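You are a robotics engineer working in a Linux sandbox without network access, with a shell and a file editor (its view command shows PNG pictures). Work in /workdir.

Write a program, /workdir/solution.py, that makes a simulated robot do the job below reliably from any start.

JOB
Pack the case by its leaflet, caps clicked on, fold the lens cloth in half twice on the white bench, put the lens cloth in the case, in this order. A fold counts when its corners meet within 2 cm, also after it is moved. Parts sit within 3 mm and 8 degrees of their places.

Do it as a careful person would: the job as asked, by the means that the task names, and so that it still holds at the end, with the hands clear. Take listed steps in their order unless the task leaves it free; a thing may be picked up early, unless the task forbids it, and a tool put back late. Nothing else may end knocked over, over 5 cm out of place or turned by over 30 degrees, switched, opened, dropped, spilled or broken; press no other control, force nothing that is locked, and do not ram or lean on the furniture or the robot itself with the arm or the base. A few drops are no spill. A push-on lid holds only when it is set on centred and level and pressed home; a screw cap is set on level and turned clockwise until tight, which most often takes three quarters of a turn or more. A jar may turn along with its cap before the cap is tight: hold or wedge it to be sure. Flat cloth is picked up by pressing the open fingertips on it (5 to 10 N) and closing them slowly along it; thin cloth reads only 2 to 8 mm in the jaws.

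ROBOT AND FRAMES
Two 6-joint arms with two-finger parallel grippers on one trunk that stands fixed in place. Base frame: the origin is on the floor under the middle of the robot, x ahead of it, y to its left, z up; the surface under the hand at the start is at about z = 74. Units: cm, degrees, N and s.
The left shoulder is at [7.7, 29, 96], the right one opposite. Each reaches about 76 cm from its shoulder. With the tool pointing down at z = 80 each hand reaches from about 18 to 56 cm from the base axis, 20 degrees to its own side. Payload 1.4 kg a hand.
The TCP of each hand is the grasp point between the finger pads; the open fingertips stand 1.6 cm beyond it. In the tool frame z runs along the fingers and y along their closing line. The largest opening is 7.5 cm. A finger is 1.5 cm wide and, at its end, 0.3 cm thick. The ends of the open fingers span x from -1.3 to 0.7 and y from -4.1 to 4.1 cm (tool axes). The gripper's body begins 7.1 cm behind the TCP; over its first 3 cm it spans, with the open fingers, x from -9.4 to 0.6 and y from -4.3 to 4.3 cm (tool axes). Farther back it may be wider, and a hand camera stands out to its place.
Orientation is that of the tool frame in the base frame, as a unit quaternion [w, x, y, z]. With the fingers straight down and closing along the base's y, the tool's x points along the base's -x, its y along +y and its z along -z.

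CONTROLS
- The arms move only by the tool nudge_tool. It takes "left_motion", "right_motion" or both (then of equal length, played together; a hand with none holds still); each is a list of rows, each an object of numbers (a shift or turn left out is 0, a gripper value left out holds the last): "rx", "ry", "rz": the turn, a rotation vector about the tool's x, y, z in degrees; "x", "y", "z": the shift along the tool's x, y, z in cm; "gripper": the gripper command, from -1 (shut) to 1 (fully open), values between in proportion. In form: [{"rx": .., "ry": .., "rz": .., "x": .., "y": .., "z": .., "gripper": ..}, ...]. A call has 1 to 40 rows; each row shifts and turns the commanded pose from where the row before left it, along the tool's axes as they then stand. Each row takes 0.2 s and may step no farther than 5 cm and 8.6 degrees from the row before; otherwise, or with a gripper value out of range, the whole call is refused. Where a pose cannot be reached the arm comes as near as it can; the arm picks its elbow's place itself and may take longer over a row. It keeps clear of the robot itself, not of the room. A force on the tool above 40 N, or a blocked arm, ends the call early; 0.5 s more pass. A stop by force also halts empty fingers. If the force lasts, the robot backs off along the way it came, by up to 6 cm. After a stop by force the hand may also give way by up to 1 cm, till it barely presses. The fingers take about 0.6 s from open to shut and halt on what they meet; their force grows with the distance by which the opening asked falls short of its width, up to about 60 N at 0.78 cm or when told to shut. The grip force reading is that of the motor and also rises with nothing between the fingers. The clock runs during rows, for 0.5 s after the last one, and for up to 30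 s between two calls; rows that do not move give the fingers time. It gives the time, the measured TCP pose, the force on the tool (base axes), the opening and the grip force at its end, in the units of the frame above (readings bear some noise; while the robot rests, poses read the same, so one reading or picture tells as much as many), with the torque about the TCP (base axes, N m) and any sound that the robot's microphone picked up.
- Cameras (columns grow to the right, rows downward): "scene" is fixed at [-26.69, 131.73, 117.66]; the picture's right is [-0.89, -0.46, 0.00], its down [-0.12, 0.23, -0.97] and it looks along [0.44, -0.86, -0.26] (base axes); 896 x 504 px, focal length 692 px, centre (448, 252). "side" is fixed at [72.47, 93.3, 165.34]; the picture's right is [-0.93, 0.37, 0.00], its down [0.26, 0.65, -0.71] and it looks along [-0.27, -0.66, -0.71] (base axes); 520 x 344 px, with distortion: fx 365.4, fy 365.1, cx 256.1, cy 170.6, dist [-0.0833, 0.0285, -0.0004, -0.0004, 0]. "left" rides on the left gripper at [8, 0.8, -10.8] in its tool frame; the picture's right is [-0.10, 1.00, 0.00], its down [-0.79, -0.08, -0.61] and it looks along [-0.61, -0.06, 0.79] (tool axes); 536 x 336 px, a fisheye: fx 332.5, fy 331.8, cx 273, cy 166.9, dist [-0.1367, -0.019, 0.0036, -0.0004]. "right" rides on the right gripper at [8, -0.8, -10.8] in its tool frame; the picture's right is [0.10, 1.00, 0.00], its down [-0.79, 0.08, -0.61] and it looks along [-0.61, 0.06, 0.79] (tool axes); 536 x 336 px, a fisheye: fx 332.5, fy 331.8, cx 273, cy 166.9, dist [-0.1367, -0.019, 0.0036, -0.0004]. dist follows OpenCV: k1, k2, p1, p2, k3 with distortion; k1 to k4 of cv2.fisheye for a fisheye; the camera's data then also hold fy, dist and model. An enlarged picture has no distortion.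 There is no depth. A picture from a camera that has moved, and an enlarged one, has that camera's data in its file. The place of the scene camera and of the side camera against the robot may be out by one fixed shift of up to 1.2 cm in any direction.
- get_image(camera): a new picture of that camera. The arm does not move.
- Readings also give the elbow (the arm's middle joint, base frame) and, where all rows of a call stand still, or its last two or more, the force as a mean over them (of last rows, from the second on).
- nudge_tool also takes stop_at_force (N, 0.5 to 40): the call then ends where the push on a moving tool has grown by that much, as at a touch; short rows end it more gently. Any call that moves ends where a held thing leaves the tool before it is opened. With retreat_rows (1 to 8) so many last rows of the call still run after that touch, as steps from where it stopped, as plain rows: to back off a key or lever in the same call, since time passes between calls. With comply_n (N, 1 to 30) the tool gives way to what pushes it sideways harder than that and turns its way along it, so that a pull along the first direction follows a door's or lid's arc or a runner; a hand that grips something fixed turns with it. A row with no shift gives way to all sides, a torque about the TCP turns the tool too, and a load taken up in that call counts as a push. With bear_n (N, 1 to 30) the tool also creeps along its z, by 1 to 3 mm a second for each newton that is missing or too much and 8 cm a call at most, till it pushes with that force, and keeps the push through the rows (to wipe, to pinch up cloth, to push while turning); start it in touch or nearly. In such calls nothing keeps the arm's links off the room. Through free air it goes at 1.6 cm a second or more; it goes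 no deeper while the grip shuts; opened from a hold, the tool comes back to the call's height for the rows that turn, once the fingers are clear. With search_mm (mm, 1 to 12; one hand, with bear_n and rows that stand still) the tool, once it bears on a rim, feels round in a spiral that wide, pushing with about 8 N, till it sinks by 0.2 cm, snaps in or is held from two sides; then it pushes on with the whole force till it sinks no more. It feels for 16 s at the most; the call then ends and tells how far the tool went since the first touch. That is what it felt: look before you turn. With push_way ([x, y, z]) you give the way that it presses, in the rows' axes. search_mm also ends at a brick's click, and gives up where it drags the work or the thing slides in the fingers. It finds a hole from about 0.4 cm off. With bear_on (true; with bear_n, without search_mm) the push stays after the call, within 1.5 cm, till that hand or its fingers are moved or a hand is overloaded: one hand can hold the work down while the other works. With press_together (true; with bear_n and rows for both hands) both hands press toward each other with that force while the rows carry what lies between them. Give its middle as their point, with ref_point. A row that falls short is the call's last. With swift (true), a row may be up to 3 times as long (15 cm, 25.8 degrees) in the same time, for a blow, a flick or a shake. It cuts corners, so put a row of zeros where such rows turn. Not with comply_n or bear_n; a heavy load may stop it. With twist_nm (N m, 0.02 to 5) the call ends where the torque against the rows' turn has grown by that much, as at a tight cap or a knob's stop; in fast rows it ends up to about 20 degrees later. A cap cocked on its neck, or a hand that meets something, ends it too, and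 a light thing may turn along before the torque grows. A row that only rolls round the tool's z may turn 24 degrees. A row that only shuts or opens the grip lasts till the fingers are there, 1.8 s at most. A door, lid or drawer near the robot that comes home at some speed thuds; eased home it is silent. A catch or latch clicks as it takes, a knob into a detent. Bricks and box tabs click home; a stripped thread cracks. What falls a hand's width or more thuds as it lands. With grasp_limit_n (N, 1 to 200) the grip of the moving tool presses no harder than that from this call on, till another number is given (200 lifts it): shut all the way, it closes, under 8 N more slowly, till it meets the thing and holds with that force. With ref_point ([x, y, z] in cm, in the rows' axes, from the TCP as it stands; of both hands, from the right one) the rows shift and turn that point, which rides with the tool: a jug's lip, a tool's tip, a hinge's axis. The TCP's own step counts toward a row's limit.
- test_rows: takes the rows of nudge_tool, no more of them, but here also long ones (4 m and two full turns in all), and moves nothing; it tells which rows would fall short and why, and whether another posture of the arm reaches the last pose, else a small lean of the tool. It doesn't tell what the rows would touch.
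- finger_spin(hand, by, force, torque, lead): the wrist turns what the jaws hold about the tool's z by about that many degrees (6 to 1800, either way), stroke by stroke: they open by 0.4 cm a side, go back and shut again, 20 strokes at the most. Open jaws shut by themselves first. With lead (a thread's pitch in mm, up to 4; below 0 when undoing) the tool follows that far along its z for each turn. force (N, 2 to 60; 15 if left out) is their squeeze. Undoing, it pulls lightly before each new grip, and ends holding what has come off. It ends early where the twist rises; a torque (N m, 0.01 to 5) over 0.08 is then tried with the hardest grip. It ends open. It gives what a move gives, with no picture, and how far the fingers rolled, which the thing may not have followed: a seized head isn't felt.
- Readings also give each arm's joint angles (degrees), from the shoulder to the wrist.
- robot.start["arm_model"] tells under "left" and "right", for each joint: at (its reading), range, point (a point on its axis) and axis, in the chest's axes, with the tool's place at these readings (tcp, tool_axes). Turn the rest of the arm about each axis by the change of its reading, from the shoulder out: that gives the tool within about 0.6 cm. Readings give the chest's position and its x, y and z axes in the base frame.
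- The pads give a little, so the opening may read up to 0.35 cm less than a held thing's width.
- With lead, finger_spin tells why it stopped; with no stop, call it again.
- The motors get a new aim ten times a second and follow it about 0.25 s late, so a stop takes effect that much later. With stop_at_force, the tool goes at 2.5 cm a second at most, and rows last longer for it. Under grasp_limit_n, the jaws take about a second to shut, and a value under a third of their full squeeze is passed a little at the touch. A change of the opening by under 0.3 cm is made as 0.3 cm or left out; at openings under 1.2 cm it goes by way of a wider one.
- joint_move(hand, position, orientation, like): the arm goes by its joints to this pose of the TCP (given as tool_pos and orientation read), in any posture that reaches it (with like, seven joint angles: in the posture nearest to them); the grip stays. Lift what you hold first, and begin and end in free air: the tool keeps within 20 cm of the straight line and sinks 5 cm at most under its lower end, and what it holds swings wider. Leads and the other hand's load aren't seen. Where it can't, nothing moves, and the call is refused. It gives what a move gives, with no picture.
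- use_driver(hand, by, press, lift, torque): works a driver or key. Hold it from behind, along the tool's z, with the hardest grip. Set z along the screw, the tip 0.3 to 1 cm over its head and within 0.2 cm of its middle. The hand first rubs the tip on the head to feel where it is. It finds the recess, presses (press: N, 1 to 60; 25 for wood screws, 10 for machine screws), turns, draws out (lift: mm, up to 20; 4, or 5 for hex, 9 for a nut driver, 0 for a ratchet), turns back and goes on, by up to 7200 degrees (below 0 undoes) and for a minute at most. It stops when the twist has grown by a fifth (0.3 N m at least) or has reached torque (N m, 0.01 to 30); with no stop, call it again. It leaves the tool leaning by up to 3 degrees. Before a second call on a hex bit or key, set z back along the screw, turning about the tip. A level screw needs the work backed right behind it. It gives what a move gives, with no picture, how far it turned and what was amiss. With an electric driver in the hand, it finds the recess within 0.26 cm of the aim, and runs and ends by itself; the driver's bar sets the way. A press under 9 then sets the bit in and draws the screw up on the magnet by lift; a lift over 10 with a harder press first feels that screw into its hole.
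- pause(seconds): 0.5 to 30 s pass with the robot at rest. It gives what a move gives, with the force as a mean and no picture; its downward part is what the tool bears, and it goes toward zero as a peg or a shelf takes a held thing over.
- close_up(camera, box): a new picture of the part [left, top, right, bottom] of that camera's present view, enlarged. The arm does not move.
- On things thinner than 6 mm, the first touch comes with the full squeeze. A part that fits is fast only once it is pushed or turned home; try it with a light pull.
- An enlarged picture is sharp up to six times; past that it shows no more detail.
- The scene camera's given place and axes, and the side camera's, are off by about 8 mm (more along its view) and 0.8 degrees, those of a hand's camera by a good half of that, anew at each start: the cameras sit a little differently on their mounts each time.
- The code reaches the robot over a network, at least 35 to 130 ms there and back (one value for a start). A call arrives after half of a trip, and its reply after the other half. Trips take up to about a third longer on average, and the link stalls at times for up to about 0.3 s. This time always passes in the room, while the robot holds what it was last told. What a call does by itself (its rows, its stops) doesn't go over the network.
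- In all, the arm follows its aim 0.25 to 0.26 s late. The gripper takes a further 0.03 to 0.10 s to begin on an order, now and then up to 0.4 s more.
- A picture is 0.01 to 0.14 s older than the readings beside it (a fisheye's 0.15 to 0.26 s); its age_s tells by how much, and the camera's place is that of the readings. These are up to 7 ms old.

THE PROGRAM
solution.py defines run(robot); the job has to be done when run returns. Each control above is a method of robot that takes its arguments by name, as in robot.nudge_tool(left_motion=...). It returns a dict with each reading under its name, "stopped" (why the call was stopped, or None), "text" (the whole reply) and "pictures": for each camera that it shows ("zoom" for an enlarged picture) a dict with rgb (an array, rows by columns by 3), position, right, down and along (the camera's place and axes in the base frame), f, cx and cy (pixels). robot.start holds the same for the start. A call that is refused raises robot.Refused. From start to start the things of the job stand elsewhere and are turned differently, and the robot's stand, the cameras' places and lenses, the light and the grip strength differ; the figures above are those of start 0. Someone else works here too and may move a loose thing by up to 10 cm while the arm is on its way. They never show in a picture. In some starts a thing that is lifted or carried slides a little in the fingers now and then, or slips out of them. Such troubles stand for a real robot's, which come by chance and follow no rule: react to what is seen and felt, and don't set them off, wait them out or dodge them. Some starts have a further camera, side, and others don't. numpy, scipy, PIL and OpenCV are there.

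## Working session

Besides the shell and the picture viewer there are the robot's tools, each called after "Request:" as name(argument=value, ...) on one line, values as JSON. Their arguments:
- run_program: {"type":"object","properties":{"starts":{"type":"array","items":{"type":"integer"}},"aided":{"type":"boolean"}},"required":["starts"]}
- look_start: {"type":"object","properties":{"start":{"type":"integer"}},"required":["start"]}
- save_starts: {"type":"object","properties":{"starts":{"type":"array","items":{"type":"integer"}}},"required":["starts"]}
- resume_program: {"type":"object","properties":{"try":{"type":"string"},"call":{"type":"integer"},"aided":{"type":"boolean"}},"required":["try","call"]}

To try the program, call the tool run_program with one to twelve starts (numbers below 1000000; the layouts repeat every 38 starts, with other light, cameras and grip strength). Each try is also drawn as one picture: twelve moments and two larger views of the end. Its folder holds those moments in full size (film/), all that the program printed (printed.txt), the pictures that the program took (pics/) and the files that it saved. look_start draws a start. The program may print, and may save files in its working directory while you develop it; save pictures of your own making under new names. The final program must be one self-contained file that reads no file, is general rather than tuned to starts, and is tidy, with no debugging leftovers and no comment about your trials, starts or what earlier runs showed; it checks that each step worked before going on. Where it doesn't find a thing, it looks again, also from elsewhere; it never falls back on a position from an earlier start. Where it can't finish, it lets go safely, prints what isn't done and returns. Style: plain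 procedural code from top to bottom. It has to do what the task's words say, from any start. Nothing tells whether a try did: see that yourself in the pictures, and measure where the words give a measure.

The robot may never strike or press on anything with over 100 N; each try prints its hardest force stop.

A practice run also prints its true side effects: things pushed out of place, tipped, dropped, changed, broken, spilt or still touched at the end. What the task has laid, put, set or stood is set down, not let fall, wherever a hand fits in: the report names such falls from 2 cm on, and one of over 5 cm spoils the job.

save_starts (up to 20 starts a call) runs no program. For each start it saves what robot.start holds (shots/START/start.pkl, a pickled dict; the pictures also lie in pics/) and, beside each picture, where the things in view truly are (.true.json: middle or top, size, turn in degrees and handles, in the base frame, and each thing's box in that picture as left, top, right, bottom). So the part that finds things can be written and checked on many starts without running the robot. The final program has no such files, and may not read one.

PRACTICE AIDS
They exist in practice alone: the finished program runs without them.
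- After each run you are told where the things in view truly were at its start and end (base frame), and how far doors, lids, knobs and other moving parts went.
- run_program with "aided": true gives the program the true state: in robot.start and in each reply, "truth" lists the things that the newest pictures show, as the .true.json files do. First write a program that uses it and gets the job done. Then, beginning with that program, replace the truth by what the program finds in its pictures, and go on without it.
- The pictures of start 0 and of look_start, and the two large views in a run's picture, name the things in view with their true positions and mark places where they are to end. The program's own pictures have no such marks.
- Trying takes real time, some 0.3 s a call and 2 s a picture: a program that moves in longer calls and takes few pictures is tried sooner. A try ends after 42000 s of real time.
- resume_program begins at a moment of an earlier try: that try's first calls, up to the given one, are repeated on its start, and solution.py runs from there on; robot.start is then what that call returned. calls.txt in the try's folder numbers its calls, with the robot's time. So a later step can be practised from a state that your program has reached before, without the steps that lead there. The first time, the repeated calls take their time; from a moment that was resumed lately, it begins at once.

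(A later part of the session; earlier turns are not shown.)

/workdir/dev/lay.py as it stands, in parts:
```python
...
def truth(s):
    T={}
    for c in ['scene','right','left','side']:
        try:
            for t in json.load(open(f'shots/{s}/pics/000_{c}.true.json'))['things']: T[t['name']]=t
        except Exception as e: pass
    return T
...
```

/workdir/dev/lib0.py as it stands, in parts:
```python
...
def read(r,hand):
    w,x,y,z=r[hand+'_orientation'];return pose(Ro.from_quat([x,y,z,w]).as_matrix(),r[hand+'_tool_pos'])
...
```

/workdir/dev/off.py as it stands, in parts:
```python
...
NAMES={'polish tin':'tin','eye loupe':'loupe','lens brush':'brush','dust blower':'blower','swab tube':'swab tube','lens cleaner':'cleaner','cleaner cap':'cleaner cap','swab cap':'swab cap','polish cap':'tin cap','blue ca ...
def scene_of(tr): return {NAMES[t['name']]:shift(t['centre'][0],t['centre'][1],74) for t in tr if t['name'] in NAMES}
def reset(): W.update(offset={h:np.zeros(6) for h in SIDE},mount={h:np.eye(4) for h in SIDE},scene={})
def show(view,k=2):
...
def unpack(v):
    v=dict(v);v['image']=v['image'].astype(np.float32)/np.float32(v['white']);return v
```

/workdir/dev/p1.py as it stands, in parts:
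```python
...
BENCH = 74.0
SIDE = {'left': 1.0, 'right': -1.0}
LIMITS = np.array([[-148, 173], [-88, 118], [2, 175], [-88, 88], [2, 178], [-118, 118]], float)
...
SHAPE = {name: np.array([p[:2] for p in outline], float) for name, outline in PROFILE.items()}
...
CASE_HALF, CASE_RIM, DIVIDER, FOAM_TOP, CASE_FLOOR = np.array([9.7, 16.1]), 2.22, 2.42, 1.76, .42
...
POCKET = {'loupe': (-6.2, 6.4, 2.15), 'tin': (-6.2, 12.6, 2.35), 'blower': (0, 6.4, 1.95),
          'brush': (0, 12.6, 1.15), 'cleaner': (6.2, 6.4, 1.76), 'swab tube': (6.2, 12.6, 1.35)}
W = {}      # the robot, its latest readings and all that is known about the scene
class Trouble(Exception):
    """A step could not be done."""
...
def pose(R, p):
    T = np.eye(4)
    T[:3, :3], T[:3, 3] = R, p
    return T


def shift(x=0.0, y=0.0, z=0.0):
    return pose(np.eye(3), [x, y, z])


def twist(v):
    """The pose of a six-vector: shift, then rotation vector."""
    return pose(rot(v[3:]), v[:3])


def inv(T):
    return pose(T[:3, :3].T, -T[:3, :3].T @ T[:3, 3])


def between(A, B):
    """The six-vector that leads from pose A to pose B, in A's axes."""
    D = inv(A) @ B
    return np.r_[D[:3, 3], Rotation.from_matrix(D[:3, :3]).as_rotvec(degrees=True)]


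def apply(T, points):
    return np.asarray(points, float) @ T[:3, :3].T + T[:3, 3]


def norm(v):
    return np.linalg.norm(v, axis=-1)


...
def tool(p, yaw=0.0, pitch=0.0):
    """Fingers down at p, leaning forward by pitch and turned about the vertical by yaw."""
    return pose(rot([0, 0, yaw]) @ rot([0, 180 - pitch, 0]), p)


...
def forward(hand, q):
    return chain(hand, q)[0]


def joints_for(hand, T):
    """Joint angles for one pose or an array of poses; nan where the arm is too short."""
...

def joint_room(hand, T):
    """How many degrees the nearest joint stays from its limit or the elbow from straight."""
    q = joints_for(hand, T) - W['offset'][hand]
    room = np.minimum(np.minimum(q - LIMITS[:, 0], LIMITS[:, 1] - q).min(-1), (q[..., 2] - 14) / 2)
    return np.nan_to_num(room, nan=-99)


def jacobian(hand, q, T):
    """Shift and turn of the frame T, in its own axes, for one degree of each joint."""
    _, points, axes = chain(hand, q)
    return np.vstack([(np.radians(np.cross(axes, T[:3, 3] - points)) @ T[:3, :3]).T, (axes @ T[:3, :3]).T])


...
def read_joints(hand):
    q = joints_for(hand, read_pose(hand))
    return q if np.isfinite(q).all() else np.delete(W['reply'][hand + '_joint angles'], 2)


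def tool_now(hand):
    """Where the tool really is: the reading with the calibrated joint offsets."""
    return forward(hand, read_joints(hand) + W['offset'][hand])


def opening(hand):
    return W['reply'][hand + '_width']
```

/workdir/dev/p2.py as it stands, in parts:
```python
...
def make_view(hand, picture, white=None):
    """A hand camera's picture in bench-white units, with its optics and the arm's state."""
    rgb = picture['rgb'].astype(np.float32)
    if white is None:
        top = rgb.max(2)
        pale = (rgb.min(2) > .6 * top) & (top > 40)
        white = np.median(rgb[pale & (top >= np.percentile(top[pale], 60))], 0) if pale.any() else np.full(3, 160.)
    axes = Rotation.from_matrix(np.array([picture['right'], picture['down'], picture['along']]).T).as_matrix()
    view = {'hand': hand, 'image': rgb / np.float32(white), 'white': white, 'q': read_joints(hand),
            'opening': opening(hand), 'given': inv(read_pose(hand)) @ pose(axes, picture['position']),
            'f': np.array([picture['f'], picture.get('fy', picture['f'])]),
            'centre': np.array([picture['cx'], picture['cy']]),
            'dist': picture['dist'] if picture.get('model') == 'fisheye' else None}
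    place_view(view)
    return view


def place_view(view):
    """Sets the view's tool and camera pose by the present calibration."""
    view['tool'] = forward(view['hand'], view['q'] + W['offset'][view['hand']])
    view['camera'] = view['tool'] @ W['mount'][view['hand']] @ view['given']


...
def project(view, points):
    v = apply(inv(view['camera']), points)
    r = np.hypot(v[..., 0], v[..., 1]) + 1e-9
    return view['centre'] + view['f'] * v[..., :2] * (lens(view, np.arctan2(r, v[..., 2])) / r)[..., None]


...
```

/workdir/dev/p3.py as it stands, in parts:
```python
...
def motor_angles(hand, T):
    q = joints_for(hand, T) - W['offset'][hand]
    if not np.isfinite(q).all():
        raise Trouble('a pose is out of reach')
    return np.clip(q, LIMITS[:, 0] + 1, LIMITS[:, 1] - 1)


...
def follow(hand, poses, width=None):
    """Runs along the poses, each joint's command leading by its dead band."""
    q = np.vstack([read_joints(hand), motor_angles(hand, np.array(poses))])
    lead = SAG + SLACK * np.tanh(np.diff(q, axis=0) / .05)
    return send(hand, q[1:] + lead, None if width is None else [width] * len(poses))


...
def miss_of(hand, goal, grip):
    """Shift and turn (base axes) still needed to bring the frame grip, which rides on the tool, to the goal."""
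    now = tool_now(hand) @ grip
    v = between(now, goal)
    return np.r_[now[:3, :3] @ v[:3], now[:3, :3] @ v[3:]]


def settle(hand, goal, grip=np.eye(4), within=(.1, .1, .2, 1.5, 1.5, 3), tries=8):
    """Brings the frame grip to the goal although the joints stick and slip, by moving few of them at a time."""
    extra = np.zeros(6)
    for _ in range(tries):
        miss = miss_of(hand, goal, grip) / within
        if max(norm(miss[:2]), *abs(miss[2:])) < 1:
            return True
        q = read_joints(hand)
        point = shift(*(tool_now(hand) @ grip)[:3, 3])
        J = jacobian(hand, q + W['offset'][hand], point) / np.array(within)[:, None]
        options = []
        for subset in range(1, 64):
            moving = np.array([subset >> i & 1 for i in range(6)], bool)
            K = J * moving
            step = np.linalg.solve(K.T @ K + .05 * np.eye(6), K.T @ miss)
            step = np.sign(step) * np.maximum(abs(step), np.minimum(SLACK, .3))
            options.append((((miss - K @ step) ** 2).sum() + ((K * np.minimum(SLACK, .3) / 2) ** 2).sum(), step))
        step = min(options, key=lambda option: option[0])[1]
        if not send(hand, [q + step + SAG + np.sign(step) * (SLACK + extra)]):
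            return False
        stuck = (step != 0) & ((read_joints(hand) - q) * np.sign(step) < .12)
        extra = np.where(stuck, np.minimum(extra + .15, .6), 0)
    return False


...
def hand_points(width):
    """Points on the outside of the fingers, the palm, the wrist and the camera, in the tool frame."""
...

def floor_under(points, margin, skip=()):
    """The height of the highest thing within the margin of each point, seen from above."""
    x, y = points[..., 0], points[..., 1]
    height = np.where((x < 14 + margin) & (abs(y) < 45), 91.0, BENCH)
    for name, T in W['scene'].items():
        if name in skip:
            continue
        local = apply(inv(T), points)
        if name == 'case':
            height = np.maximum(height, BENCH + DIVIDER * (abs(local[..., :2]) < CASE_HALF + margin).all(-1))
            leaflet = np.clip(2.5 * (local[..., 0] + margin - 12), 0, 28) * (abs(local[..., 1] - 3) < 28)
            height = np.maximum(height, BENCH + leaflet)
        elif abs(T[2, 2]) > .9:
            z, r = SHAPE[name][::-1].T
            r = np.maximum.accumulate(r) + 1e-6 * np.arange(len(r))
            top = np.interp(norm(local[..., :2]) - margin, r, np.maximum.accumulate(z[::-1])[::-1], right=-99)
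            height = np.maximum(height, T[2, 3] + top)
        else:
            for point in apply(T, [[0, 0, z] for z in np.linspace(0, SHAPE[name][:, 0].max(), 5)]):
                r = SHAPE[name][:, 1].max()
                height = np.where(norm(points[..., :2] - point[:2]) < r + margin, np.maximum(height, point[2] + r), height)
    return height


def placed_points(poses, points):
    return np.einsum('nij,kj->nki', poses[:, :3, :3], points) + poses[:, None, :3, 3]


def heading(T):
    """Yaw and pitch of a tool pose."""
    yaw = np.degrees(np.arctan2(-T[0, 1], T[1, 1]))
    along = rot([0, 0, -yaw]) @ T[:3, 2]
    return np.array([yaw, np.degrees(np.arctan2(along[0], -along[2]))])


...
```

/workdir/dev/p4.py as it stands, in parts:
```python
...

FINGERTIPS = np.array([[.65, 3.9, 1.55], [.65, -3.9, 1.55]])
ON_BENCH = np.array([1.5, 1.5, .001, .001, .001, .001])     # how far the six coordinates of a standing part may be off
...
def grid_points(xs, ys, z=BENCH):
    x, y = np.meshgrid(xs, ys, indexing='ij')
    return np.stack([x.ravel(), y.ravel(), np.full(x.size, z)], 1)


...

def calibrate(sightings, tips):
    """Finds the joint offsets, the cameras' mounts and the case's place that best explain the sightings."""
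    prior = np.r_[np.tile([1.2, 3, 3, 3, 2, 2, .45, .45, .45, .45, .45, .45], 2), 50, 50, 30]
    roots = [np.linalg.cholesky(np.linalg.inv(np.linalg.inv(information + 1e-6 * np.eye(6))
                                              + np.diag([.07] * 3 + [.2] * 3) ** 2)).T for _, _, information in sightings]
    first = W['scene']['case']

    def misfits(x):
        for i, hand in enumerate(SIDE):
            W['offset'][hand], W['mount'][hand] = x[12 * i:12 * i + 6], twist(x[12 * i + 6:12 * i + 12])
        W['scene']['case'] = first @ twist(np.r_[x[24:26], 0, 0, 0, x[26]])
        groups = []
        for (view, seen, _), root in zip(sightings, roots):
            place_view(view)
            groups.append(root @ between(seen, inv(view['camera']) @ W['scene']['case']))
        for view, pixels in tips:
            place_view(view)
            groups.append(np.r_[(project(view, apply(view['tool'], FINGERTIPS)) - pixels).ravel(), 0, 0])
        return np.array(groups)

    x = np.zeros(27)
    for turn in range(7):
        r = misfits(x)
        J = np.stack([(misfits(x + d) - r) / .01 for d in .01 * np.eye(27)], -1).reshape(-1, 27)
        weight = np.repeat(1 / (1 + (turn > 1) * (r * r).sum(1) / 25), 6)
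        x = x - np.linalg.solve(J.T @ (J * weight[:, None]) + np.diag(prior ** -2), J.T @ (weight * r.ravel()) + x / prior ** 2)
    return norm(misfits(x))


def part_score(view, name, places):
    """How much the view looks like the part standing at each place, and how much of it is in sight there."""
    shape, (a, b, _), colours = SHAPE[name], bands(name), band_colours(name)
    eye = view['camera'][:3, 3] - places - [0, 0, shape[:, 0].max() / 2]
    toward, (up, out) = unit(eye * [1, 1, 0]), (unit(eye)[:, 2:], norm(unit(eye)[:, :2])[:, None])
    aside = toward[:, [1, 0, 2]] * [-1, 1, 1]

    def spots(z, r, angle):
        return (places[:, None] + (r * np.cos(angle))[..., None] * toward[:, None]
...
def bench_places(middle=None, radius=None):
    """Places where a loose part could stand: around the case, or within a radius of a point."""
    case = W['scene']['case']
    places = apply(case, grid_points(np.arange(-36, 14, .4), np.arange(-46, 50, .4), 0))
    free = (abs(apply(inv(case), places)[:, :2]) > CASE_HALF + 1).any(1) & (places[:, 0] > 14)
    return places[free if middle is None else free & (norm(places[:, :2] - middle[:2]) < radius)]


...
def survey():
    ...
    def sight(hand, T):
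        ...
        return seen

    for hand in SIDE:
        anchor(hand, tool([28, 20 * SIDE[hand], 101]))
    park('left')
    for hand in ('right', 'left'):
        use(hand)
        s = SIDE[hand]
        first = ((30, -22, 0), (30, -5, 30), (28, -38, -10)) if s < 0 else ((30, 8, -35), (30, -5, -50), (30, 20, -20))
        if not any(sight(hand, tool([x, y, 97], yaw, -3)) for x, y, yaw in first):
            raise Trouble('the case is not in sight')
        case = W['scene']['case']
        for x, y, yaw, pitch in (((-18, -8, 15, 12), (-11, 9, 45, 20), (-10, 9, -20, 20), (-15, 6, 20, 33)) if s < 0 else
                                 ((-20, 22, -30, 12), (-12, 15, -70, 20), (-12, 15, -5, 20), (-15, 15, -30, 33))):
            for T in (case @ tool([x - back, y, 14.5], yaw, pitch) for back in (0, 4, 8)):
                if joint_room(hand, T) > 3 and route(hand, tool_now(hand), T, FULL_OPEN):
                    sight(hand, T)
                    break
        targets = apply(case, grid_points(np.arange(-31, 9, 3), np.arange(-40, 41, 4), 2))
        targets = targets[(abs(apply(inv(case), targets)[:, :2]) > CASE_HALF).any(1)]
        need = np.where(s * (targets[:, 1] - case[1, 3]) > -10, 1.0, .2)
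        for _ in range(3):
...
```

```bash
cd /workdir/dev; python3 - <<'E'
import re
s=open('p1.py').read()
s=s.replace('''def joint_room(hand, T):
    """How many degrees the nearest joint stays from its limit or the elbow from straight."""
    q = joints_for(hand, T) - W['offset'][hand]
    room = np.minimum(np.minimum(q - LIMITS[:, 0], LIMITS[:, 1] - q).min(-1), (q[..., 2] - 14) / 2)
    return np.nan_to_num(room, nan=-99)
''','''def joint_room(hand, T):
    """How many degrees the nearest joint stays from its limit or the elbow from straight."""
    q = np.array([joints_for(hand, T), joints_for(hand, shift(*-W['drift'][hand]) @ T) - W['offset'][hand]])
    room = np.minimum(np.minimum(q - LIMITS[:, 0], LIMITS[:, 1] - q).min(-1), (q[..., 2] - 14) / 2)
    return np.nan_to_num(room, nan=-99).min(0)
''')
s=s.replace('''def tool_now(hand):
    """Where the tool really is: the reading with the calibrated joint offsets."""
    return forward(hand, read_joints(hand) + W['offset'][hand])
''','''def steering(hand, q):
    """Degrees of each joint for one cm of the tool along each base axis."""
    return np.linalg.inv(jacobian(hand, q, shift(*forward(hand, q)[:3, 3])))[:, :3]


def joint_error(hand, steer):
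    """By how much the joints differ from their readings: fixed offsets, and a bounded drift of the tool."""
    drift = steer @ W['drift'][hand]
    return W['offset'][hand] + drift / max(1, abs(drift).max() / 10)


def tool_now(hand):
    """Where the tool really is, by the calibration."""
    q = read_joints(hand)
    return forward(hand, q + joint_error(hand, steering(hand, q)))
''')
open('p1.py','w').write(s)
s=open('p2.py').read()
s=s.replace("""'q': read_joints(hand),
            'opening': opening(hand), 'given'""","""'q': read_joints(hand),
            'steer': steering(hand, read_joints(hand)), 'opening': opening(hand),
            'given'""")
s=s.replace("view['q'] + W['offset'][view['hand']])","view['q'] + joint_error(view['hand'], view['steer']))")
open('p2.py','w').write(s)
s=open('p3.py').read()
s=s.replace('''    q = joints_for(hand, T) - W['offset'][hand]
    if not np.isfinite(q).all():
        raise Trouble('a pose is out of reach')
    return np.clip(q, LIMITS[:, 0] + 1, LIMITS[:, 1] - 1)
''','''    """What the joints read when the tool really is at the pose."""
    q = real = joints_for(hand, T)
    if not np.isfinite(real).all():
        raise Trouble('a pose is out of reach')
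    for _ in range(4):
        q = np.clip(real - joint_error(hand, steering(hand, q)), LIMITS[:, 0] + [1, 1, 15, 1, 1, 1], LIMITS[:, 1] - 1)
    return q
''')
s=s.replace("q = np.vstack([read_joints(hand), motor_angles(hand, np.array(poses))])","q = np.array([read_joints(hand)] + [motor_angles(hand, T) for T in poses])")
s=s.replace("""        point = shift(*(tool_now(hand) @ grip)[:3, 3])
        J = jacobian(hand, q + W['offset'][hand], point) / np.array(within)[:, None]
""","""        now = tool_now(hand)
        J = jacobian(hand, joints_for(hand, now), shift(*(now @ grip)[:3, 3])) / np.array(within)[:, None]
""")
open('p3.py','w').write(s)
s=open('p4.py').read()
s=s.replace("[[.65, 3.9, 1.55], [.65, -3.9, 1.55]]","[[.6, 3.98, 1.5], [.6, -3.98, 1.5]]")
a=s.index('def calibrate');b=s.index('def part_score')
s=s[:a]+'''def calibrate(sightings, tips):
    """Finds the joints' errors, the cameras' mounts and the case's place that best explain the sightings."""
    prior = np.r_[np.tile([.5, .8, 1, 4, 2.5, 2.5, 2, 1.2, .8, .6, .4, .6, .4, .4, .4], 2), 50, 50, 30]
    roots = [np.linalg.cholesky(np.linalg.inv(np.linalg.inv(information + 1e-6 * np.eye(6))
                                              + np.diag([.08] * 3 + [.2] * 3) ** 2)).T for _, _, information in sightings]
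    first, home = W['scene']['case'], joints_for('left', tool([32, 13, 96]))

    def misfits(x):
        groups = []
        for hand, part in zip(SIDE, x[:30].reshape(2, 15)):
            W['offset'][hand], W['drift'][hand], W['mount'][hand] = part[:6], part[6:9], twist(part[9:])
            near_home = forward(hand, home + part[:6])[:3, 3] + part[6:9] - forward(hand, home)[:3, 3]
            groups.append(np.r_[near_home / .6, 0, 0, 0])
        W['scene']['case'] = first @ twist(np.r_[x[30:32], 0, 0, 0, x[32]])
        for (view, seen, _), root in zip(sightings, roots):
            place_view(view)
            groups.append(root @ between(seen, inv(view['camera']) @ W['scene']['case']))
        for view, pixels in tips:
            place_view(view)
            groups.append(np.r_[(project(view, apply(view['tool'], FINGERTIPS)) - pixels).ravel() / 1.5, 0, 0])
        return np.array(groups)

    x = np.zeros(33)
    for turn in range(7 if tips else 3):
        r = misfits(x)
        J = np.stack([(misfits(x + d) - r) / .01 for d in .01 * np.eye(33)], -1).reshape(-1, 33)
        weight = np.repeat(1 / (1 + (turn > 1) * (r * r).sum(1) / 25), 6)
        x = x - np.linalg.solve(J.T @ (J * weight[:, None]) + np.diag(prior ** -2), J.T @ (weight * r.ravel()) + x / prior ** 2)
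    return norm(misfits(x))


'''+s[b:]
open('p4.py','w').write(s)
s=open('off.py').read()
s=s.replace("def reset(): W.update(","def reset(): W.update(drift={h:np.zeros(3) for h in SIDE},")
s=s.replace("v=dict(v);v['image']","v=dict(v);v['steer']=steering(v['hand'],v['q']);v['image']")
open('off.py','w').write(s)
E
cd /workdir; cat > dev/t23.py <<'E'
import sys;sys.path.insert(0,'dev')
exec(open('dev/off.py').read())
from lay import truth
out=pickle.load(open('dev/sight.pkl','rb'));big=pickle.load(open('dev/sight2.pkl','rb'))
for s,(rows,case,tips) in out.items():
    reset();W['scene']['case']=case@shift(1,1,0)
    for v in [r[0] for r in rows]+[t[0] for t in tips]: v['steer']=steering(v['hand'],v['q'])
    t0=time.time();r=calibrate(rows,tips)
    print(s,round(time.time()-t0,1),'s',between(case,W['scene']['case'])[[0,1,5]],r.round(0))
    for h in SIDE: print('    ',W['offset'][h].round(1),W['drift'][h].round(1),between(np.eye(4),W['mount'][h]).round(1))
    if s in big:
        for h in SIDE:
            E=[]
            for v,seen,_ in big[s][0]:
                if v['hand']==h: v['steer']=steering(h,v['q']);place_view(v);E.append(between(v['tool'],W['scene']['case']@inv(seen)@inv(v['camera'])@v['tool']))
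            print('     held out tool error',h,np.sqrt(np.mean(np.square(E),0)))
for l in range(38):
    T=truth(l);c=np.array(T['blue case']['centre'][:2]);b=T['white bench']
    if l<3: print(b)
P=np.array([np.array(t['centre'][:2])-truth(l)['blue case']['centre'][:2] for l in range(38) for n,t in truth(l).items() if n in NAMES and n!='blue case']);print(P.min(0),P.max(0))
E
python3 dev/t23.py
```

```text
6 0.6 s [-0.34 -0.62 -0.61] [0. 1. 1. 2. 3. 4. 2. 2. 2. 4. 4. 1. 3. 5. 1. 2.]
     [-0.3  0.   2.5  0.5 -0.6 -1.3] [ 1.  -0.7  0.7] [-0.3  0.2 -0.5  0.1 -0.7 -0.1]
     [-0.7  0.4  0.2 -0.1  0.4  1.1] [-0.2  0.2 -0.1] [ 0.3 -0.2 -0.  -0.1 -0.4 -0.2]
30 0.7 s [ 0.03 -0.48  0.2 ] [1. 1. 3. 2. 3. 2. 2. 3. 1. 4. 2. 4. 1. 2. 2. 3. 1. 1.]
     [ 0.   1.3  0.1 -1.2  2.   0.3] [-0.5 -0.8  0.5] [ 0.1  0.2 -0.3  0.1 -0.6 -0.2]
     [ 0.2 -0.2  1.4 -3.4  1.1  0. ] [-0.6 -0.4  0.4] [ 0.6 -0.1 -0.6  0.3 -0.6 -0.2]
1 0.7 s [-0.28  0.56  0.27] [1. 0. 3. 2. 4. 4. 2. 3. 2. 5. 3. 2. 2. 1. 2. 3. 1. 1.]
     [ 0.1 -0.1  0.6 -1.   3.  -2. ] [-0.7 -0.4  0.1] [-0.5 -0.1  0.5  0.3 -0.1  0.1]
     [-0.1 -0.   0.7  2.7 -0.7 -2.7] [ 1.4  0.7 -0.1] [ 0.4  0.3 -0.4  0.5 -1.1 -0.1]
     held out tool error left [0.16 0.22 0.21 0.49 0.24 0.34]
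     held out tool error right [0.15 0.19 0.2  0.62 0.37 0.28]
18 0.6 s [-0.26  0.65  0.34] [2. 3. 2. 4. 3. 2. 3. 2. 4. 1. 3. 1. 2. 3. 1. 1. 1.]
     [-0.2  1.  -0.   1.4  0.9 -2.6] [0.1 0.2 0.3] [ 0.6  0.3 -0.5  0.2 -0.2  0. ]
     [-0.2  0.5  1.6  9.  -2.2 -2.1] [4.2 0.2 0. ] [ 0.   0.1 -1.2  0.5 -0.4 -0.2]
     held out tool error left [0.14 0.21 0.22 0.48 0.33 0.4 ]
     held out tool error right [0.16 0.18 0.14 0.38 0.33 0.3 ]
66 0.8 s [-0.08 -0.21 -0.03] [1. 0. 2. 0. 2. 2. 1. 3. 2. 4. 1. 4. 1. 2. 1. 2. 4. 1. 1.]
     [ 0.   0.6  0.8 -0.6  0.7 -0.8] [ 0.1 -0.3  0.4] [ 0.4 -0.2 -0.5 -0.1 -0.6  0.1]
     [ 0.  -0.4  1.5 -3.   0.4  0.7] [-0.5 -0.1  0.4] [ 0.3  0.4 -0.2  0.  -0.7 -0. ]
53 0.7 s [-0.46 -0.46 -0.33] [1. 1. 2. 2. 3. 2. 1. 2. 5. 1. 4. 1. 2. 2. 3. 2. 1. 1.]
     [-0.3  0.5  0.2  3.1 -0.7 -0.2] [ 1.1 -0.3 -0.1] [ 1.6 -0.3 -1.2 -0.2 -0.3 -0. ]
     [-0.1  0.1  0.9  0.5  1.7  1.5] [0.2 0.1 0.2] [ 0.1  0.3 -0.1 -0.1 -0.8 -0.1]
70 0.8 s [-0.37  0.39 -0.2 ] [1. 0. 3. 3. 2. 4. 2. 2. 3. 4. 6. 2. 3. 2. 1. 2. 2. 2. 1. 1.]
     [ 0.  -0.9  1.  -0.6  1.9 -3.2] [-0.3 -0.4 -0.3] [ 1.4 -0.2 -0.8 -0.2 -0.8  0.1]
     [-0.6  0.8  1.2  2.1 -0.7 -0.9] [1.3 0.7 0.6] [ 0.1  0.3  0.3 -0.1 -0.3 -0.3]
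     held out tool error left [0.22 0.29 0.3  0.53 0.38 0.28]
     held out tool error right [0.1  0.2  0.14 0.52 0.36 0.23]
{'name': 'white bench', 'top': [64.0, 3.5, 74.0], 'size': [119.0, 68.0], 'yaw': -90.0}
{'name': 'white bench', 'top': [64.0, 8.5, 74.0], 'size': [119.0, 68.0], 'yaw': -90.0}
{'name': 'white bench', 'top': [54.0, 3.5, 74.0], 'size': [119.0, 68.0], 'yaw': -90.0}
[-28.5 -30.9] [ 4.8 31.2]
```

```bash
cd /workdir/dev; python3 - <<'E'
s=open('p3.py').read()
a=s.index('def floor_under');b=s.index('def placed_points')
s=s[:a]+'''def obstacles(points, skip=()):
    """For each of the blocks and discs that the scene is made of: how far beside it the points lie, and its top."""
    def beside(xy, middle, half):
        return np.maximum(abs(xy[..., 0] - middle[0]) - half[0], abs(xy[..., 1] - middle[1]) - half[1])

    yield beside(points, (0, 0), (14, 45)), 91.0                        # the robot's own beam
    for name, T in W['scene'].items():
        if name == 'case':
            local = apply(inv(T), points)
            edge = beside(local, (0, 0), CASE_HALF)
            yield edge, BENCH + FOAM_TOP
            yield abs(edge + .18) - .18, BENCH + CASE_RIM
            yield beside(local, (0, 3.08), (CASE_HALF[0], .18)), BENCH + DIVIDER
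            for front, top in ((13, 4), (14.5, 8), (16, 13), (18, 28)):     # the leaflet leans back behind the case
                yield beside(local, (front + 20, 3), (20, 28)), BENCH + top
        elif name not in skip:
            outline = np.vstack([SHAPE[name], (SHAPE[name][1:] + SHAPE[name][:-1]) / 2])
            if T[2, 2] > .95:
                distance = norm(points[..., :2] - T[:2, 3])
                for z, r in outline:
                    if ((outline >= (z, r)).all(1)).sum() == 1:
                        yield distance - r, T[2, 3] + z
            else:
                for z, r in outline:
                    middle = apply(T, [0, 0, z])
                    yield norm(points[..., :2] - middle[:2]) - r, middle[2] + r * norm(T[:2, 2])


def floor_under(points, margin, skip=()):
    """The height of the highest thing within the margin of each point, seen from above."""
    height = np.full(points.shape[:-1], BENCH)
    for distance, top in obstacles(points, skip):
        height[(distance < margin) & (height < top)] = top
    return height


def crowding(clouds, skip=()):
    """For each cloud of points a cost that grows as it nears things; about 1 where it all but touches one."""
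    cost = np.exp((BENCH - clouds[..., 2].min(-1)) / .3)
    for distance, top in obstacles(clouds, skip):
        cost += np.exp(np.minimum(-np.maximum(distance, clouds[..., 2] - top).min(-1) / .3, 9))
    return cost


'''+s[b:]
open('p3.py','w').write(s)
s=open('p4.py').read()
s=s.replace("np.arange(-36, 14, .4), np.arange(-46, 50, .4), 0))","np.arange(-32, 13, .4), np.arange(-40, 45, .4), 0))")
a=s.index("        first = ((30, -22");b=s.index("        case = W['scene']['case']\n        for x, y, yaw")
s=s[:a]+'''        for y, yaw in ((-22, 0), (-5, 30), (-38, -10)):
            if 'case' not in W['scene']:
                sight(hand, tool([31, y, 97], yaw, 3))
        if 'case' not in W['scene']:
            raise Trouble('the case is not in sight')
'''+s[b:]
s=s.replace("""(((-18, -8, 15, 12), (-11, 9, 45, 20), (-10, 9, -20, 20), (-15, 6, 20, 33)) if s < 0 else
                                 ((-20, 22, -30, 12), (-12, 15, -70, 20), (-12, 15, -5, 20), (-15, 15, -30, 33))):""","""(((-18, -8, 15, 12), (-11, 9, 45, 20), (-10, 9, -20, 20), (-15, 6, 20, 33)) if s < 0 else
                                 ((-20, 22, -30, 12), (-12, 15, -70, 20), (-12, 15, -5, 20), (-15, 15, -30, 33))):""")
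open('p4.py','w').write(s)
E
cat > p5.py <<'E'
# ---------------------------------------------------------------- packing

ORDER = ('loupe', 'tin', 'blower', 'brush', 'cleaner', 'swab tube', 'tin cap', 'swab cap', 'cleaner cap')
# For each cap: the part it closes, the height of its seat on that part and the height of the neck's top.
CAP = {'tin cap': ('tin', 2.4, 3.2), 'swab cap': ('swab tube', 5.9, 6.8), 'cleaner cap': ('cleaner', 6.0, 7.0)}
# For each part: the radius where it is held, heights of the fingertips over its foot, and the squeeze (N).
HOLD = {'loupe': (1.8, (2.1,), 20), 'tin': (2.3, (1.55,), 20), 'blower': (2.25, (2.3, 3.0), 8),
        'brush': (1.1, (2.4, 3.2), 15), 'cleaner': (1.68, (3.0, 4.3), 20), 'swab tube': (1.28, (3.2, 4.5), 12),
        'tin cap': (2.4, (.25,), 12), 'swab cap': (1.39, (.3,), 12), 'cleaner cap': (1.44, (.6, 1.3), 12)}
PITCHES = (-10, 0, 10, 20, 28, 35, 41, 46, 50, 54)
YAWS = np.arange(-130, 131, 10)


def height_of(name):
    return SHAPE[name][:, 0].max()


def goal_of(name):
    """Where a part belongs."""
    if name in CAP:
        return W['scene'][CAP[name][0]] @ shift(z=CAP[name][1])
    return W['scene']['case'] @ shift(*POCKET[name][:2], CASE_FLOOR)


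def hold_of(name, tip, pitch):
    """The tool's pose in the frame of a part that it holds with its fingertips at this height."""
    s, c = np.sin(np.radians(pitch)), np.cos(np.radians(pitch))
    return tool([-(.9 if name in CAP or name == 'tin' else .5) * s, 0, tip + 1.6 * c + .75 * abs(s)], 0, pitch)


def hold_costs(hand, name, hold, places, spare):
    """For each place the cost of the best yaw at which the hand can hold the part there, and that yaw."""
    poses = np.array([shift(*p) for p in places])[:, None] @ np.array([twist([0, 0, 0, 0, 0, y]) @ hold for y in YAWS])
    room = np.minimum(joint_room(hand, poses), joint_room(hand, shift(z=4) @ poses) + 2)
    cost = np.where(room > 0, .6 * np.exp(-room / 3) + .001 * abs(joints_for(hand, poses)[..., 5]), np.inf)
    fine = np.isfinite(cost)
    if fine.any():
        cost[fine] += crowding(placed_points(poses[fine], hand_points(2 * HOLD[name][0] + spare)), [name])
    return cost.min(1), YAWS[cost.argmin(1)]


def plan_move(name, goal):
    """The hand, its hold, the yaws at both ends and the place to go to: the goal, or a stop on the way to it."""
    holds = [(hand, hold_of(name, tip, pitch), .05 * (hand != W['active']) + (pitch - 12) ** 2 / 5000)
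             for hand in SIDE for tip in HOLD[name][1] for pitch in PITCHES]
    start, extra = W['scene'][name][:3, 3], np.array([h[2] for h in holds])

    def costs(places, spare):
        return np.array([hold_costs(hand, name, hold, places, spare) for hand, hold, _ in holds]).transpose(1, 0, 2)

    (leave, leave_yaw), (arrive, arrive_yaw) = costs([start], 1.6)[..., 0], costs([goal[:3, 3]], .7)[..., 0]
    i = (leave + arrive + extra).argmin()
    excess = leave[i] + arrive[i] - leave.min() - arrive.min() if np.isfinite(leave[i] + arrive[i]) else np.inf
    if excess > .6:
        stops = apply(W['scene']['case'], grid_points(np.arange(-26, 7, 4), np.arange(-30, 27, 4), 0))
        stops = stops[(floor_under(stops, 5.5, [name]) == BENCH) & (norm(stops - start) > 2) & ~on_cloth(stops, 3)]
        pause, pause_yaw = costs(stops, 1.6)
        first, second = pause + (leave + extra)[:, None], pause + (arrive + extra)[:, None]
        k = (first.min(0) + second.min(0)).argmin()
        j, last = first[:, k].argmin(), second[:, k].argmin()
        if max(leave[j], pause[j, k]) + max(arrive[last], pause[last, k]) + .3 < leave[i] + arrive[i]:
            return holds[j][0], holds[j][1], leave_yaw[j], pause_yaw[j, k], shift(*stops[k])
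    if not leave[i] + arrive[i] < 8:
        raise Trouble('no hand can bring the %s to its place' % name)
    W['dbg'] = leave[i], arrive[i], excess
    return holds[i][0], holds[i][1], leave_yaw[i], arrive_yaw[i], goal


def on_cloth(points, margin):
    return np.zeros(len(points), bool)
E
cd /workdir; cat > dev/t24.py <<'E'
import sys;sys.path.insert(0,'dev')
exec(open('dev/off.py').read()+'\n'+open('dev/p5.py').read())
from lay import truth
import warnings;warnings.simplefilter('ignore')
for l in map(int,sys.argv[1:]) if sys.argv[1:] else range(38):
    reset();W['active']='left';W['scene']=scene_of(truth(l).values());t0=time.time();o=''
    for n in ORDER:
        for k in range(3):
            g=goal_of(n)
            try: h,H,y0,y1,to=plan_move(n,g)
            except Trouble as e: o+=f' | {n[:3]} FAIL';W['scene'][n]=g;break
            W['scene'][n]=to;W['active']=h
            o+=f" | {h[0]}{heading(H)[1]:.0f}"+(f" {W['dbg'][0]:.1f} {W['dbg'][1]:.1f}" if to is g else ' >')
            if to is g: break
    print(l,W['scene']['case'][:2,3],f'{time.time()-t0:.0f}s',o,flush=True)
E
python3 dev/t24.py
```

```text
0 [ 58.  -14.5] 2s  | l28 0.0 0.2 | r28 0.0 0.8 | r28 0.0 0.0 | r28 0.0 0.0 | r35 0.0 0.0 | r41 0.0 0.0 | r20 0.4 0.4 | r41 0.3 0.3 | r35 0.0 0.2
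1 [58.  -9.5] 2s  | r20 0.0 0.2 | r28 0.0 0.7 | r28 0.0 0.0 | l28 0.0 0.0 | r41 0.0 0.0 | l41 0.0 0.0 | l20 0.4 0.4 | l41 0.3 0.3 | r41 0.0 0.2
2 [ 48.  -14.5] 2s  | r10 0.0 0.2 | r28 0.0 0.8 | r10 0.0 0.0 | r10 0.0 0.0 | r20 0.0 0.0 | r20 0.0 0.0 | r20 0.5 0.4 | r28 0.3 0.3 | r20 0.0 0.1
3 [ 53.  -14.5] 2s  | l28 0.0 0.2 | r10 0.0 0.8 | r20 0.0 0.0 | r20 0.0 0.0 | r28 0.0 0.0 | r35 0.0 0.0 | r20 0.4 0.4 | r35 0.3 0.3 | r28 0.0 0.1
4 [ 53.  -19.5] 2s  | l35 0.0 0.2 | r28 0.0 0.8 | r10 0.0 0.0 | r20 0.0 0.0 | r20 0.0 0.0 | r28 0.0 0.0 | r20 0.4 0.4 | r28 0.3 0.3 | r28 0.0 0.1
5 [ 53.  -14.5] 2s  | r10 0.0 0.2 | r28 0.0 0.7 | r20 0.0 0.0 | r20 0.0 0.0 | r28 0.0 0.0 | r35 0.0 0.0 | r20 0.4 0.4 | r35 0.4 0.3 | r28 0.0 0.1
6 [ 63.  -14.5] 3s  | r28 0.0 0.2 | r28 0.0 0.8 | r35 0.0 0.0 | r41 0.0 0.0 | r46 0.0 0.1 | r54 0.0 0.7 | r28 0.4 0.4 | r54 3.9 0.3 | r46 0.0 0.2
7 [ 58.  -29.5] 1s  | r10 0.0 0.2 | r10 0.0 0.8 | r20 0.0 0.0 | r20 0.0 0.0 | r28 0.0 0.0 | r28 0.0 0.1 | r20 0.4 0.4 | r35 0.3 0.3 | r28 0.0 0.2
8 [58.  -9.5] 1s  | l28 0.0 0.2 | l28 0.0 0.8 | r28 0.0 0.0 | l28 0.0 0.0 | r41 0.0 0.0 | l41 0.0 0.0 | r28 0.4 0.4 | l41 0.3 0.3 | r41 0.0 0.2
9 [ 58.  -19.5] 1s  | r10 0.0 0.2 | r28 0.0 0.8 | r20 0.0 0.0 | r28 0.0 0.0 | r35 0.0 0.0 | r35 0.0 0.1 | r20 0.4 0.4 | r41 0.3 0.3 | r35 0.0 0.1
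10 [63.  -9.5] 4s  | r28 0.0 0.2 | r35 0.0 1.1 | r41 0.0 0.1 | l41 0.0 0.0 | r50 0.0 0.2 | r10 > | l50 0.0 0.1 | l28 0.4 0.4 | l50 0.3 0.3 | r50 0.0 0.2
11 [ 53.  -24.5] 2s  | r10 0.0 0.2 | r28 0.0 0.8 | r10 0.0 0.0 | r10 0.0 0.0 | r20 0.0 0.0 | r28 0.0 0.0 | r20 0.4 0.4 | r28 0.4 0.3 | r20 0.0 0.1
12 [ 58.  -14.5] 2s  | r10 0.0 0.2 | r28 0.0 0.8 | r28 0.0 0.0 | r28 0.0 0.0 | r35 0.0 0.0 | r41 0.0 0.0 | r20 0.4 0.4 | r41 0.3 0.3 | r35 0.0 0.2
13 [58.  -9.5] 2s  | r20 0.0 0.2 | r28 0.0 0.7 | r28 0.0 0.0 | l28 0.0 0.0 | r41 0.0 0.0 | l41 0.0 0.0 | l20 0.4 0.4 | l41 0.3 0.3 | r41 0.0 0.2
14 [ 63.  -14.5] 3s  | r20 0.0 0.2 | r28 0.0 0.8 | r35 0.0 0.0 | r41 0.0 0.0 | r46 0.0 0.1 | r54 0.0 0.7 | r28 0.4 0.4 | r54 3.9 0.3 | r46 0.0 0.2
15 [ 58.  -19.5] 1s  | r10 0.0 0.2 | r10 0.0 0.8 | r20 0.0 0.0 | r28 0.0 0.0 | r35 0.0 0.0 | r35 0.0 0.1 | r20 0.4 0.4 | r41 0.3 0.3 | r35 0.0 0.1
16 [ 53.  -24.5] 2s  | r10 0.0 0.2 | r28 0.0 0.8 | r10 0.0 0.0 | r10 0.0 0.0 | r20 0.0 0.0 | r28 0.0 0.0 | r20 0.4 0.4 | r28 0.3 0.3 | r20 0.0 0.1
17 [ 48.  -14.5] 2s  | r10 0.0 0.2 | r28 0.0 0.7 | r10 0.0 0.0 | r10 0.0 0.0 | r20 0.0 0.0 | r20 0.0 0.0 | l28 0.4 0.4 | l28 0.3 0.3 | r20 0.0 0.1
18 [ 58.  -19.5] 1s  | r10 0.0 0.2 | r28 0.0 0.8 | r20 0.0 0.0 | r28 0.0 0.0 | r35 0.0 0.0 | r35 0.0 0.1 | r20 0.4 0.4 | r41 0.3 0.3 | r35 0.0 0.1
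19 [ 48.  -19.5] 2s  | r10 0.0 0.2 | r28 0.0 0.8 | r10 0.0 0.0 | r10 0.0 0.0 | r20 0.0 0.0 | r20 0.0 0.0 | r20 0.4 0.4 | r20 0.4 0.3 | r20 0.0 0.1
20 [ 53.  -19.5] 2s  | l28 0.0 0.2 | r28 0.0 0.8 | r10 0.0 0.0 | r20 0.0 0.0 | r20 0.0 0.0 | r28 0.0 0.0 | r20 0.4 0.4 | r28 0.4 0.3 | r28 0.0 0.1
21 [ 48.  -19.5] 2s  | r10 0.0 0.2 | r28 0.0 0.8 | r10 0.0 0.0 | r10 0.0 0.0 | r10 0.0 0.0 | r20 0.0 0.0 | r20 0.4 0.4 | r20 0.4 0.3 | r20 0.0 0.1
22 [ 53.  -24.5] 2s  | r20 0.0 0.2 | r10 0.0 0.8 | r10 0.0 0.0 | r10 0.0 0.0 | r20 0.0 0.0 | r28 0.0 0.0 | r20 0.4 0.4 | r28 0.4 0.3 | r20 0.0 0.1
23 [ 58.  -14.5] 1s  | r10 0.0 0.2 | r28 0.0 0.8 | r28 0.0 0.0 | r28 0.0 0.0 | r35 0.0 0.0 | r41 0.0 0.0 | r20 0.4 0.4 | r41 0.3 0.3 | r35 0.0 0.2
24 [53.  -9.5] 2s  | l28 0.0 0.2 | r20 0.0 0.8 | r20 0.0 0.0 | r28 0.0 0.0 | r28 0.0 0.1 | l28 0.0 0.1 | l20 0.4 0.4 | l35 0.3 0.3 | r35 0.0 0.1
25 [ 63.  -14.5] 4s  | r20 0.0 0.2 | r28 0.0 0.8 | r35 0.0 0.0 | r41 0.0 0.0 | r46 0.0 0.1 | r54 0.0 0.7 | r28 0.4 0.4 | r54 3.9 0.3 | r46 0.0 0.2
26 [ 48.  -29.5] 2s  | r10 0.0 0.2 | r10 0.0 0.8 | r10 0.0 0.0 | r10 0.0 0.0 | r10 0.0 0.0 | r10 0.1 0.0 | r20 0.4 0.4 | r20 0.4 0.3 | r10 0.0 0.1
27 [53.  -9.5] 2s  | r10 0.0 0.2 | r28 0.0 0.8 | r20 0.0 0.0 | r28 0.0 0.0 | r28 0.0 0.1 | l28 0.0 0.1 | l20 0.4 0.4 | l35 0.3 0.3 | r35 0.0 0.1
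28 [ 48.  -24.5] 2s  | r10 0.0 0.2 | r10 0.0 0.8 | r0 0.0 0.0 | r10 0.0 0.0 | r10 0.0 0.0 | r20 0.0 0.0 | r20 0.5 0.4 | r20 0.4 0.3 | r10 0.0 0.1
29 [48.  -9.5] 2s  | l20 0.0 0.2 | l28 0.0 0.7 | r10 0.0 0.0 | r20 0.0 0.0 | r20 0.0 0.0 | r28 0.0 0.0 | r20 0.4 0.4 | r28 0.3 0.3 | r20 0.0 0.2
30 [ 53.  -24.5] 2s  | r10 0.0 0.2 | r10 0.0 0.8 | r10 0.0 0.0 | r10 0.0 0.0 | r20 0.0 0.0 | r28 0.1 0.0 | r20 0.4 0.4 | r28 0.3 0.3 | r20 0.0 0.1
31 [ 63.  -29.5] 1s  | r20 0.0 0.2 | r28 0.0 0.8 | r28 0.0 0.0 | r28 0.0 0.0 | r41 0.0 0.0 | r41 0.0 0.0 | r20 0.4 0.4 | r41 0.3 0.3 | r41 0.0 0.1
32 [ 63.  -14.5] 4s  | r20 0.1 0.2 | r28 0.0 0.8 | r35 0.0 0.0 | r41 0.0 0.0 | r46 0.0 0.1 | r54 0.0 0.7 | r28 0.4 0.4 | r54 3.9 0.3 | r46 0.0 0.2
33 [ 58.  -24.5] 1s  | r10 0.0 0.2 | r10 0.0 0.8 | r20 0.0 0.0 | r20 0.0 0.0 | r28 0.0 0.0 | r35 0.0 0.0 | r20 0.4 0.4 | r35 0.3 0.3 | r35 0.0 0.1
34 [ 58.  -19.5] 2s  | r10 0.0 0.2 | r10 0.0 0.8 | r20 0.0 0.0 | r28 0.0 0.0 | r35 0.0 0.0 | r35 0.0 0.1 | r20 0.4 0.4 | r41 0.3 0.3 | r35 0.0 0.1
35 [ 53.  -19.5] 2s  | l28 0.0 0.2 | r10 0.0 0.8 | r10 0.0 0.0 | r20 0.0 0.0 | r20 0.0 0.0 | r28 0.0 0.0 | r20 0.5 0.4 | r28 0.3 0.3 | r28 0.0 0.1
36 [ 53.  -19.5] 2s  | l28 0.0 0.2 | r28 0.0 0.8 | r10 0.0 0.0 | r35 0.0 0.0 | r20 0.0 0.0 | r28 0.0 0.0 | r20 0.4 0.4 | r28 0.3 0.3 | r28 0.0 0.1
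37 [ 48.  -24.5] 2s  | r10 0.0 0.2 | r10 0.0 0.8 | r10 0.1 0.0 | r10 0.0 0.0 | r10 0.0 0.0 | r20 0.0 0.0 | r20 0.5 0.4 | r20 0.4 0.3 | r10 0.0 0.1
```

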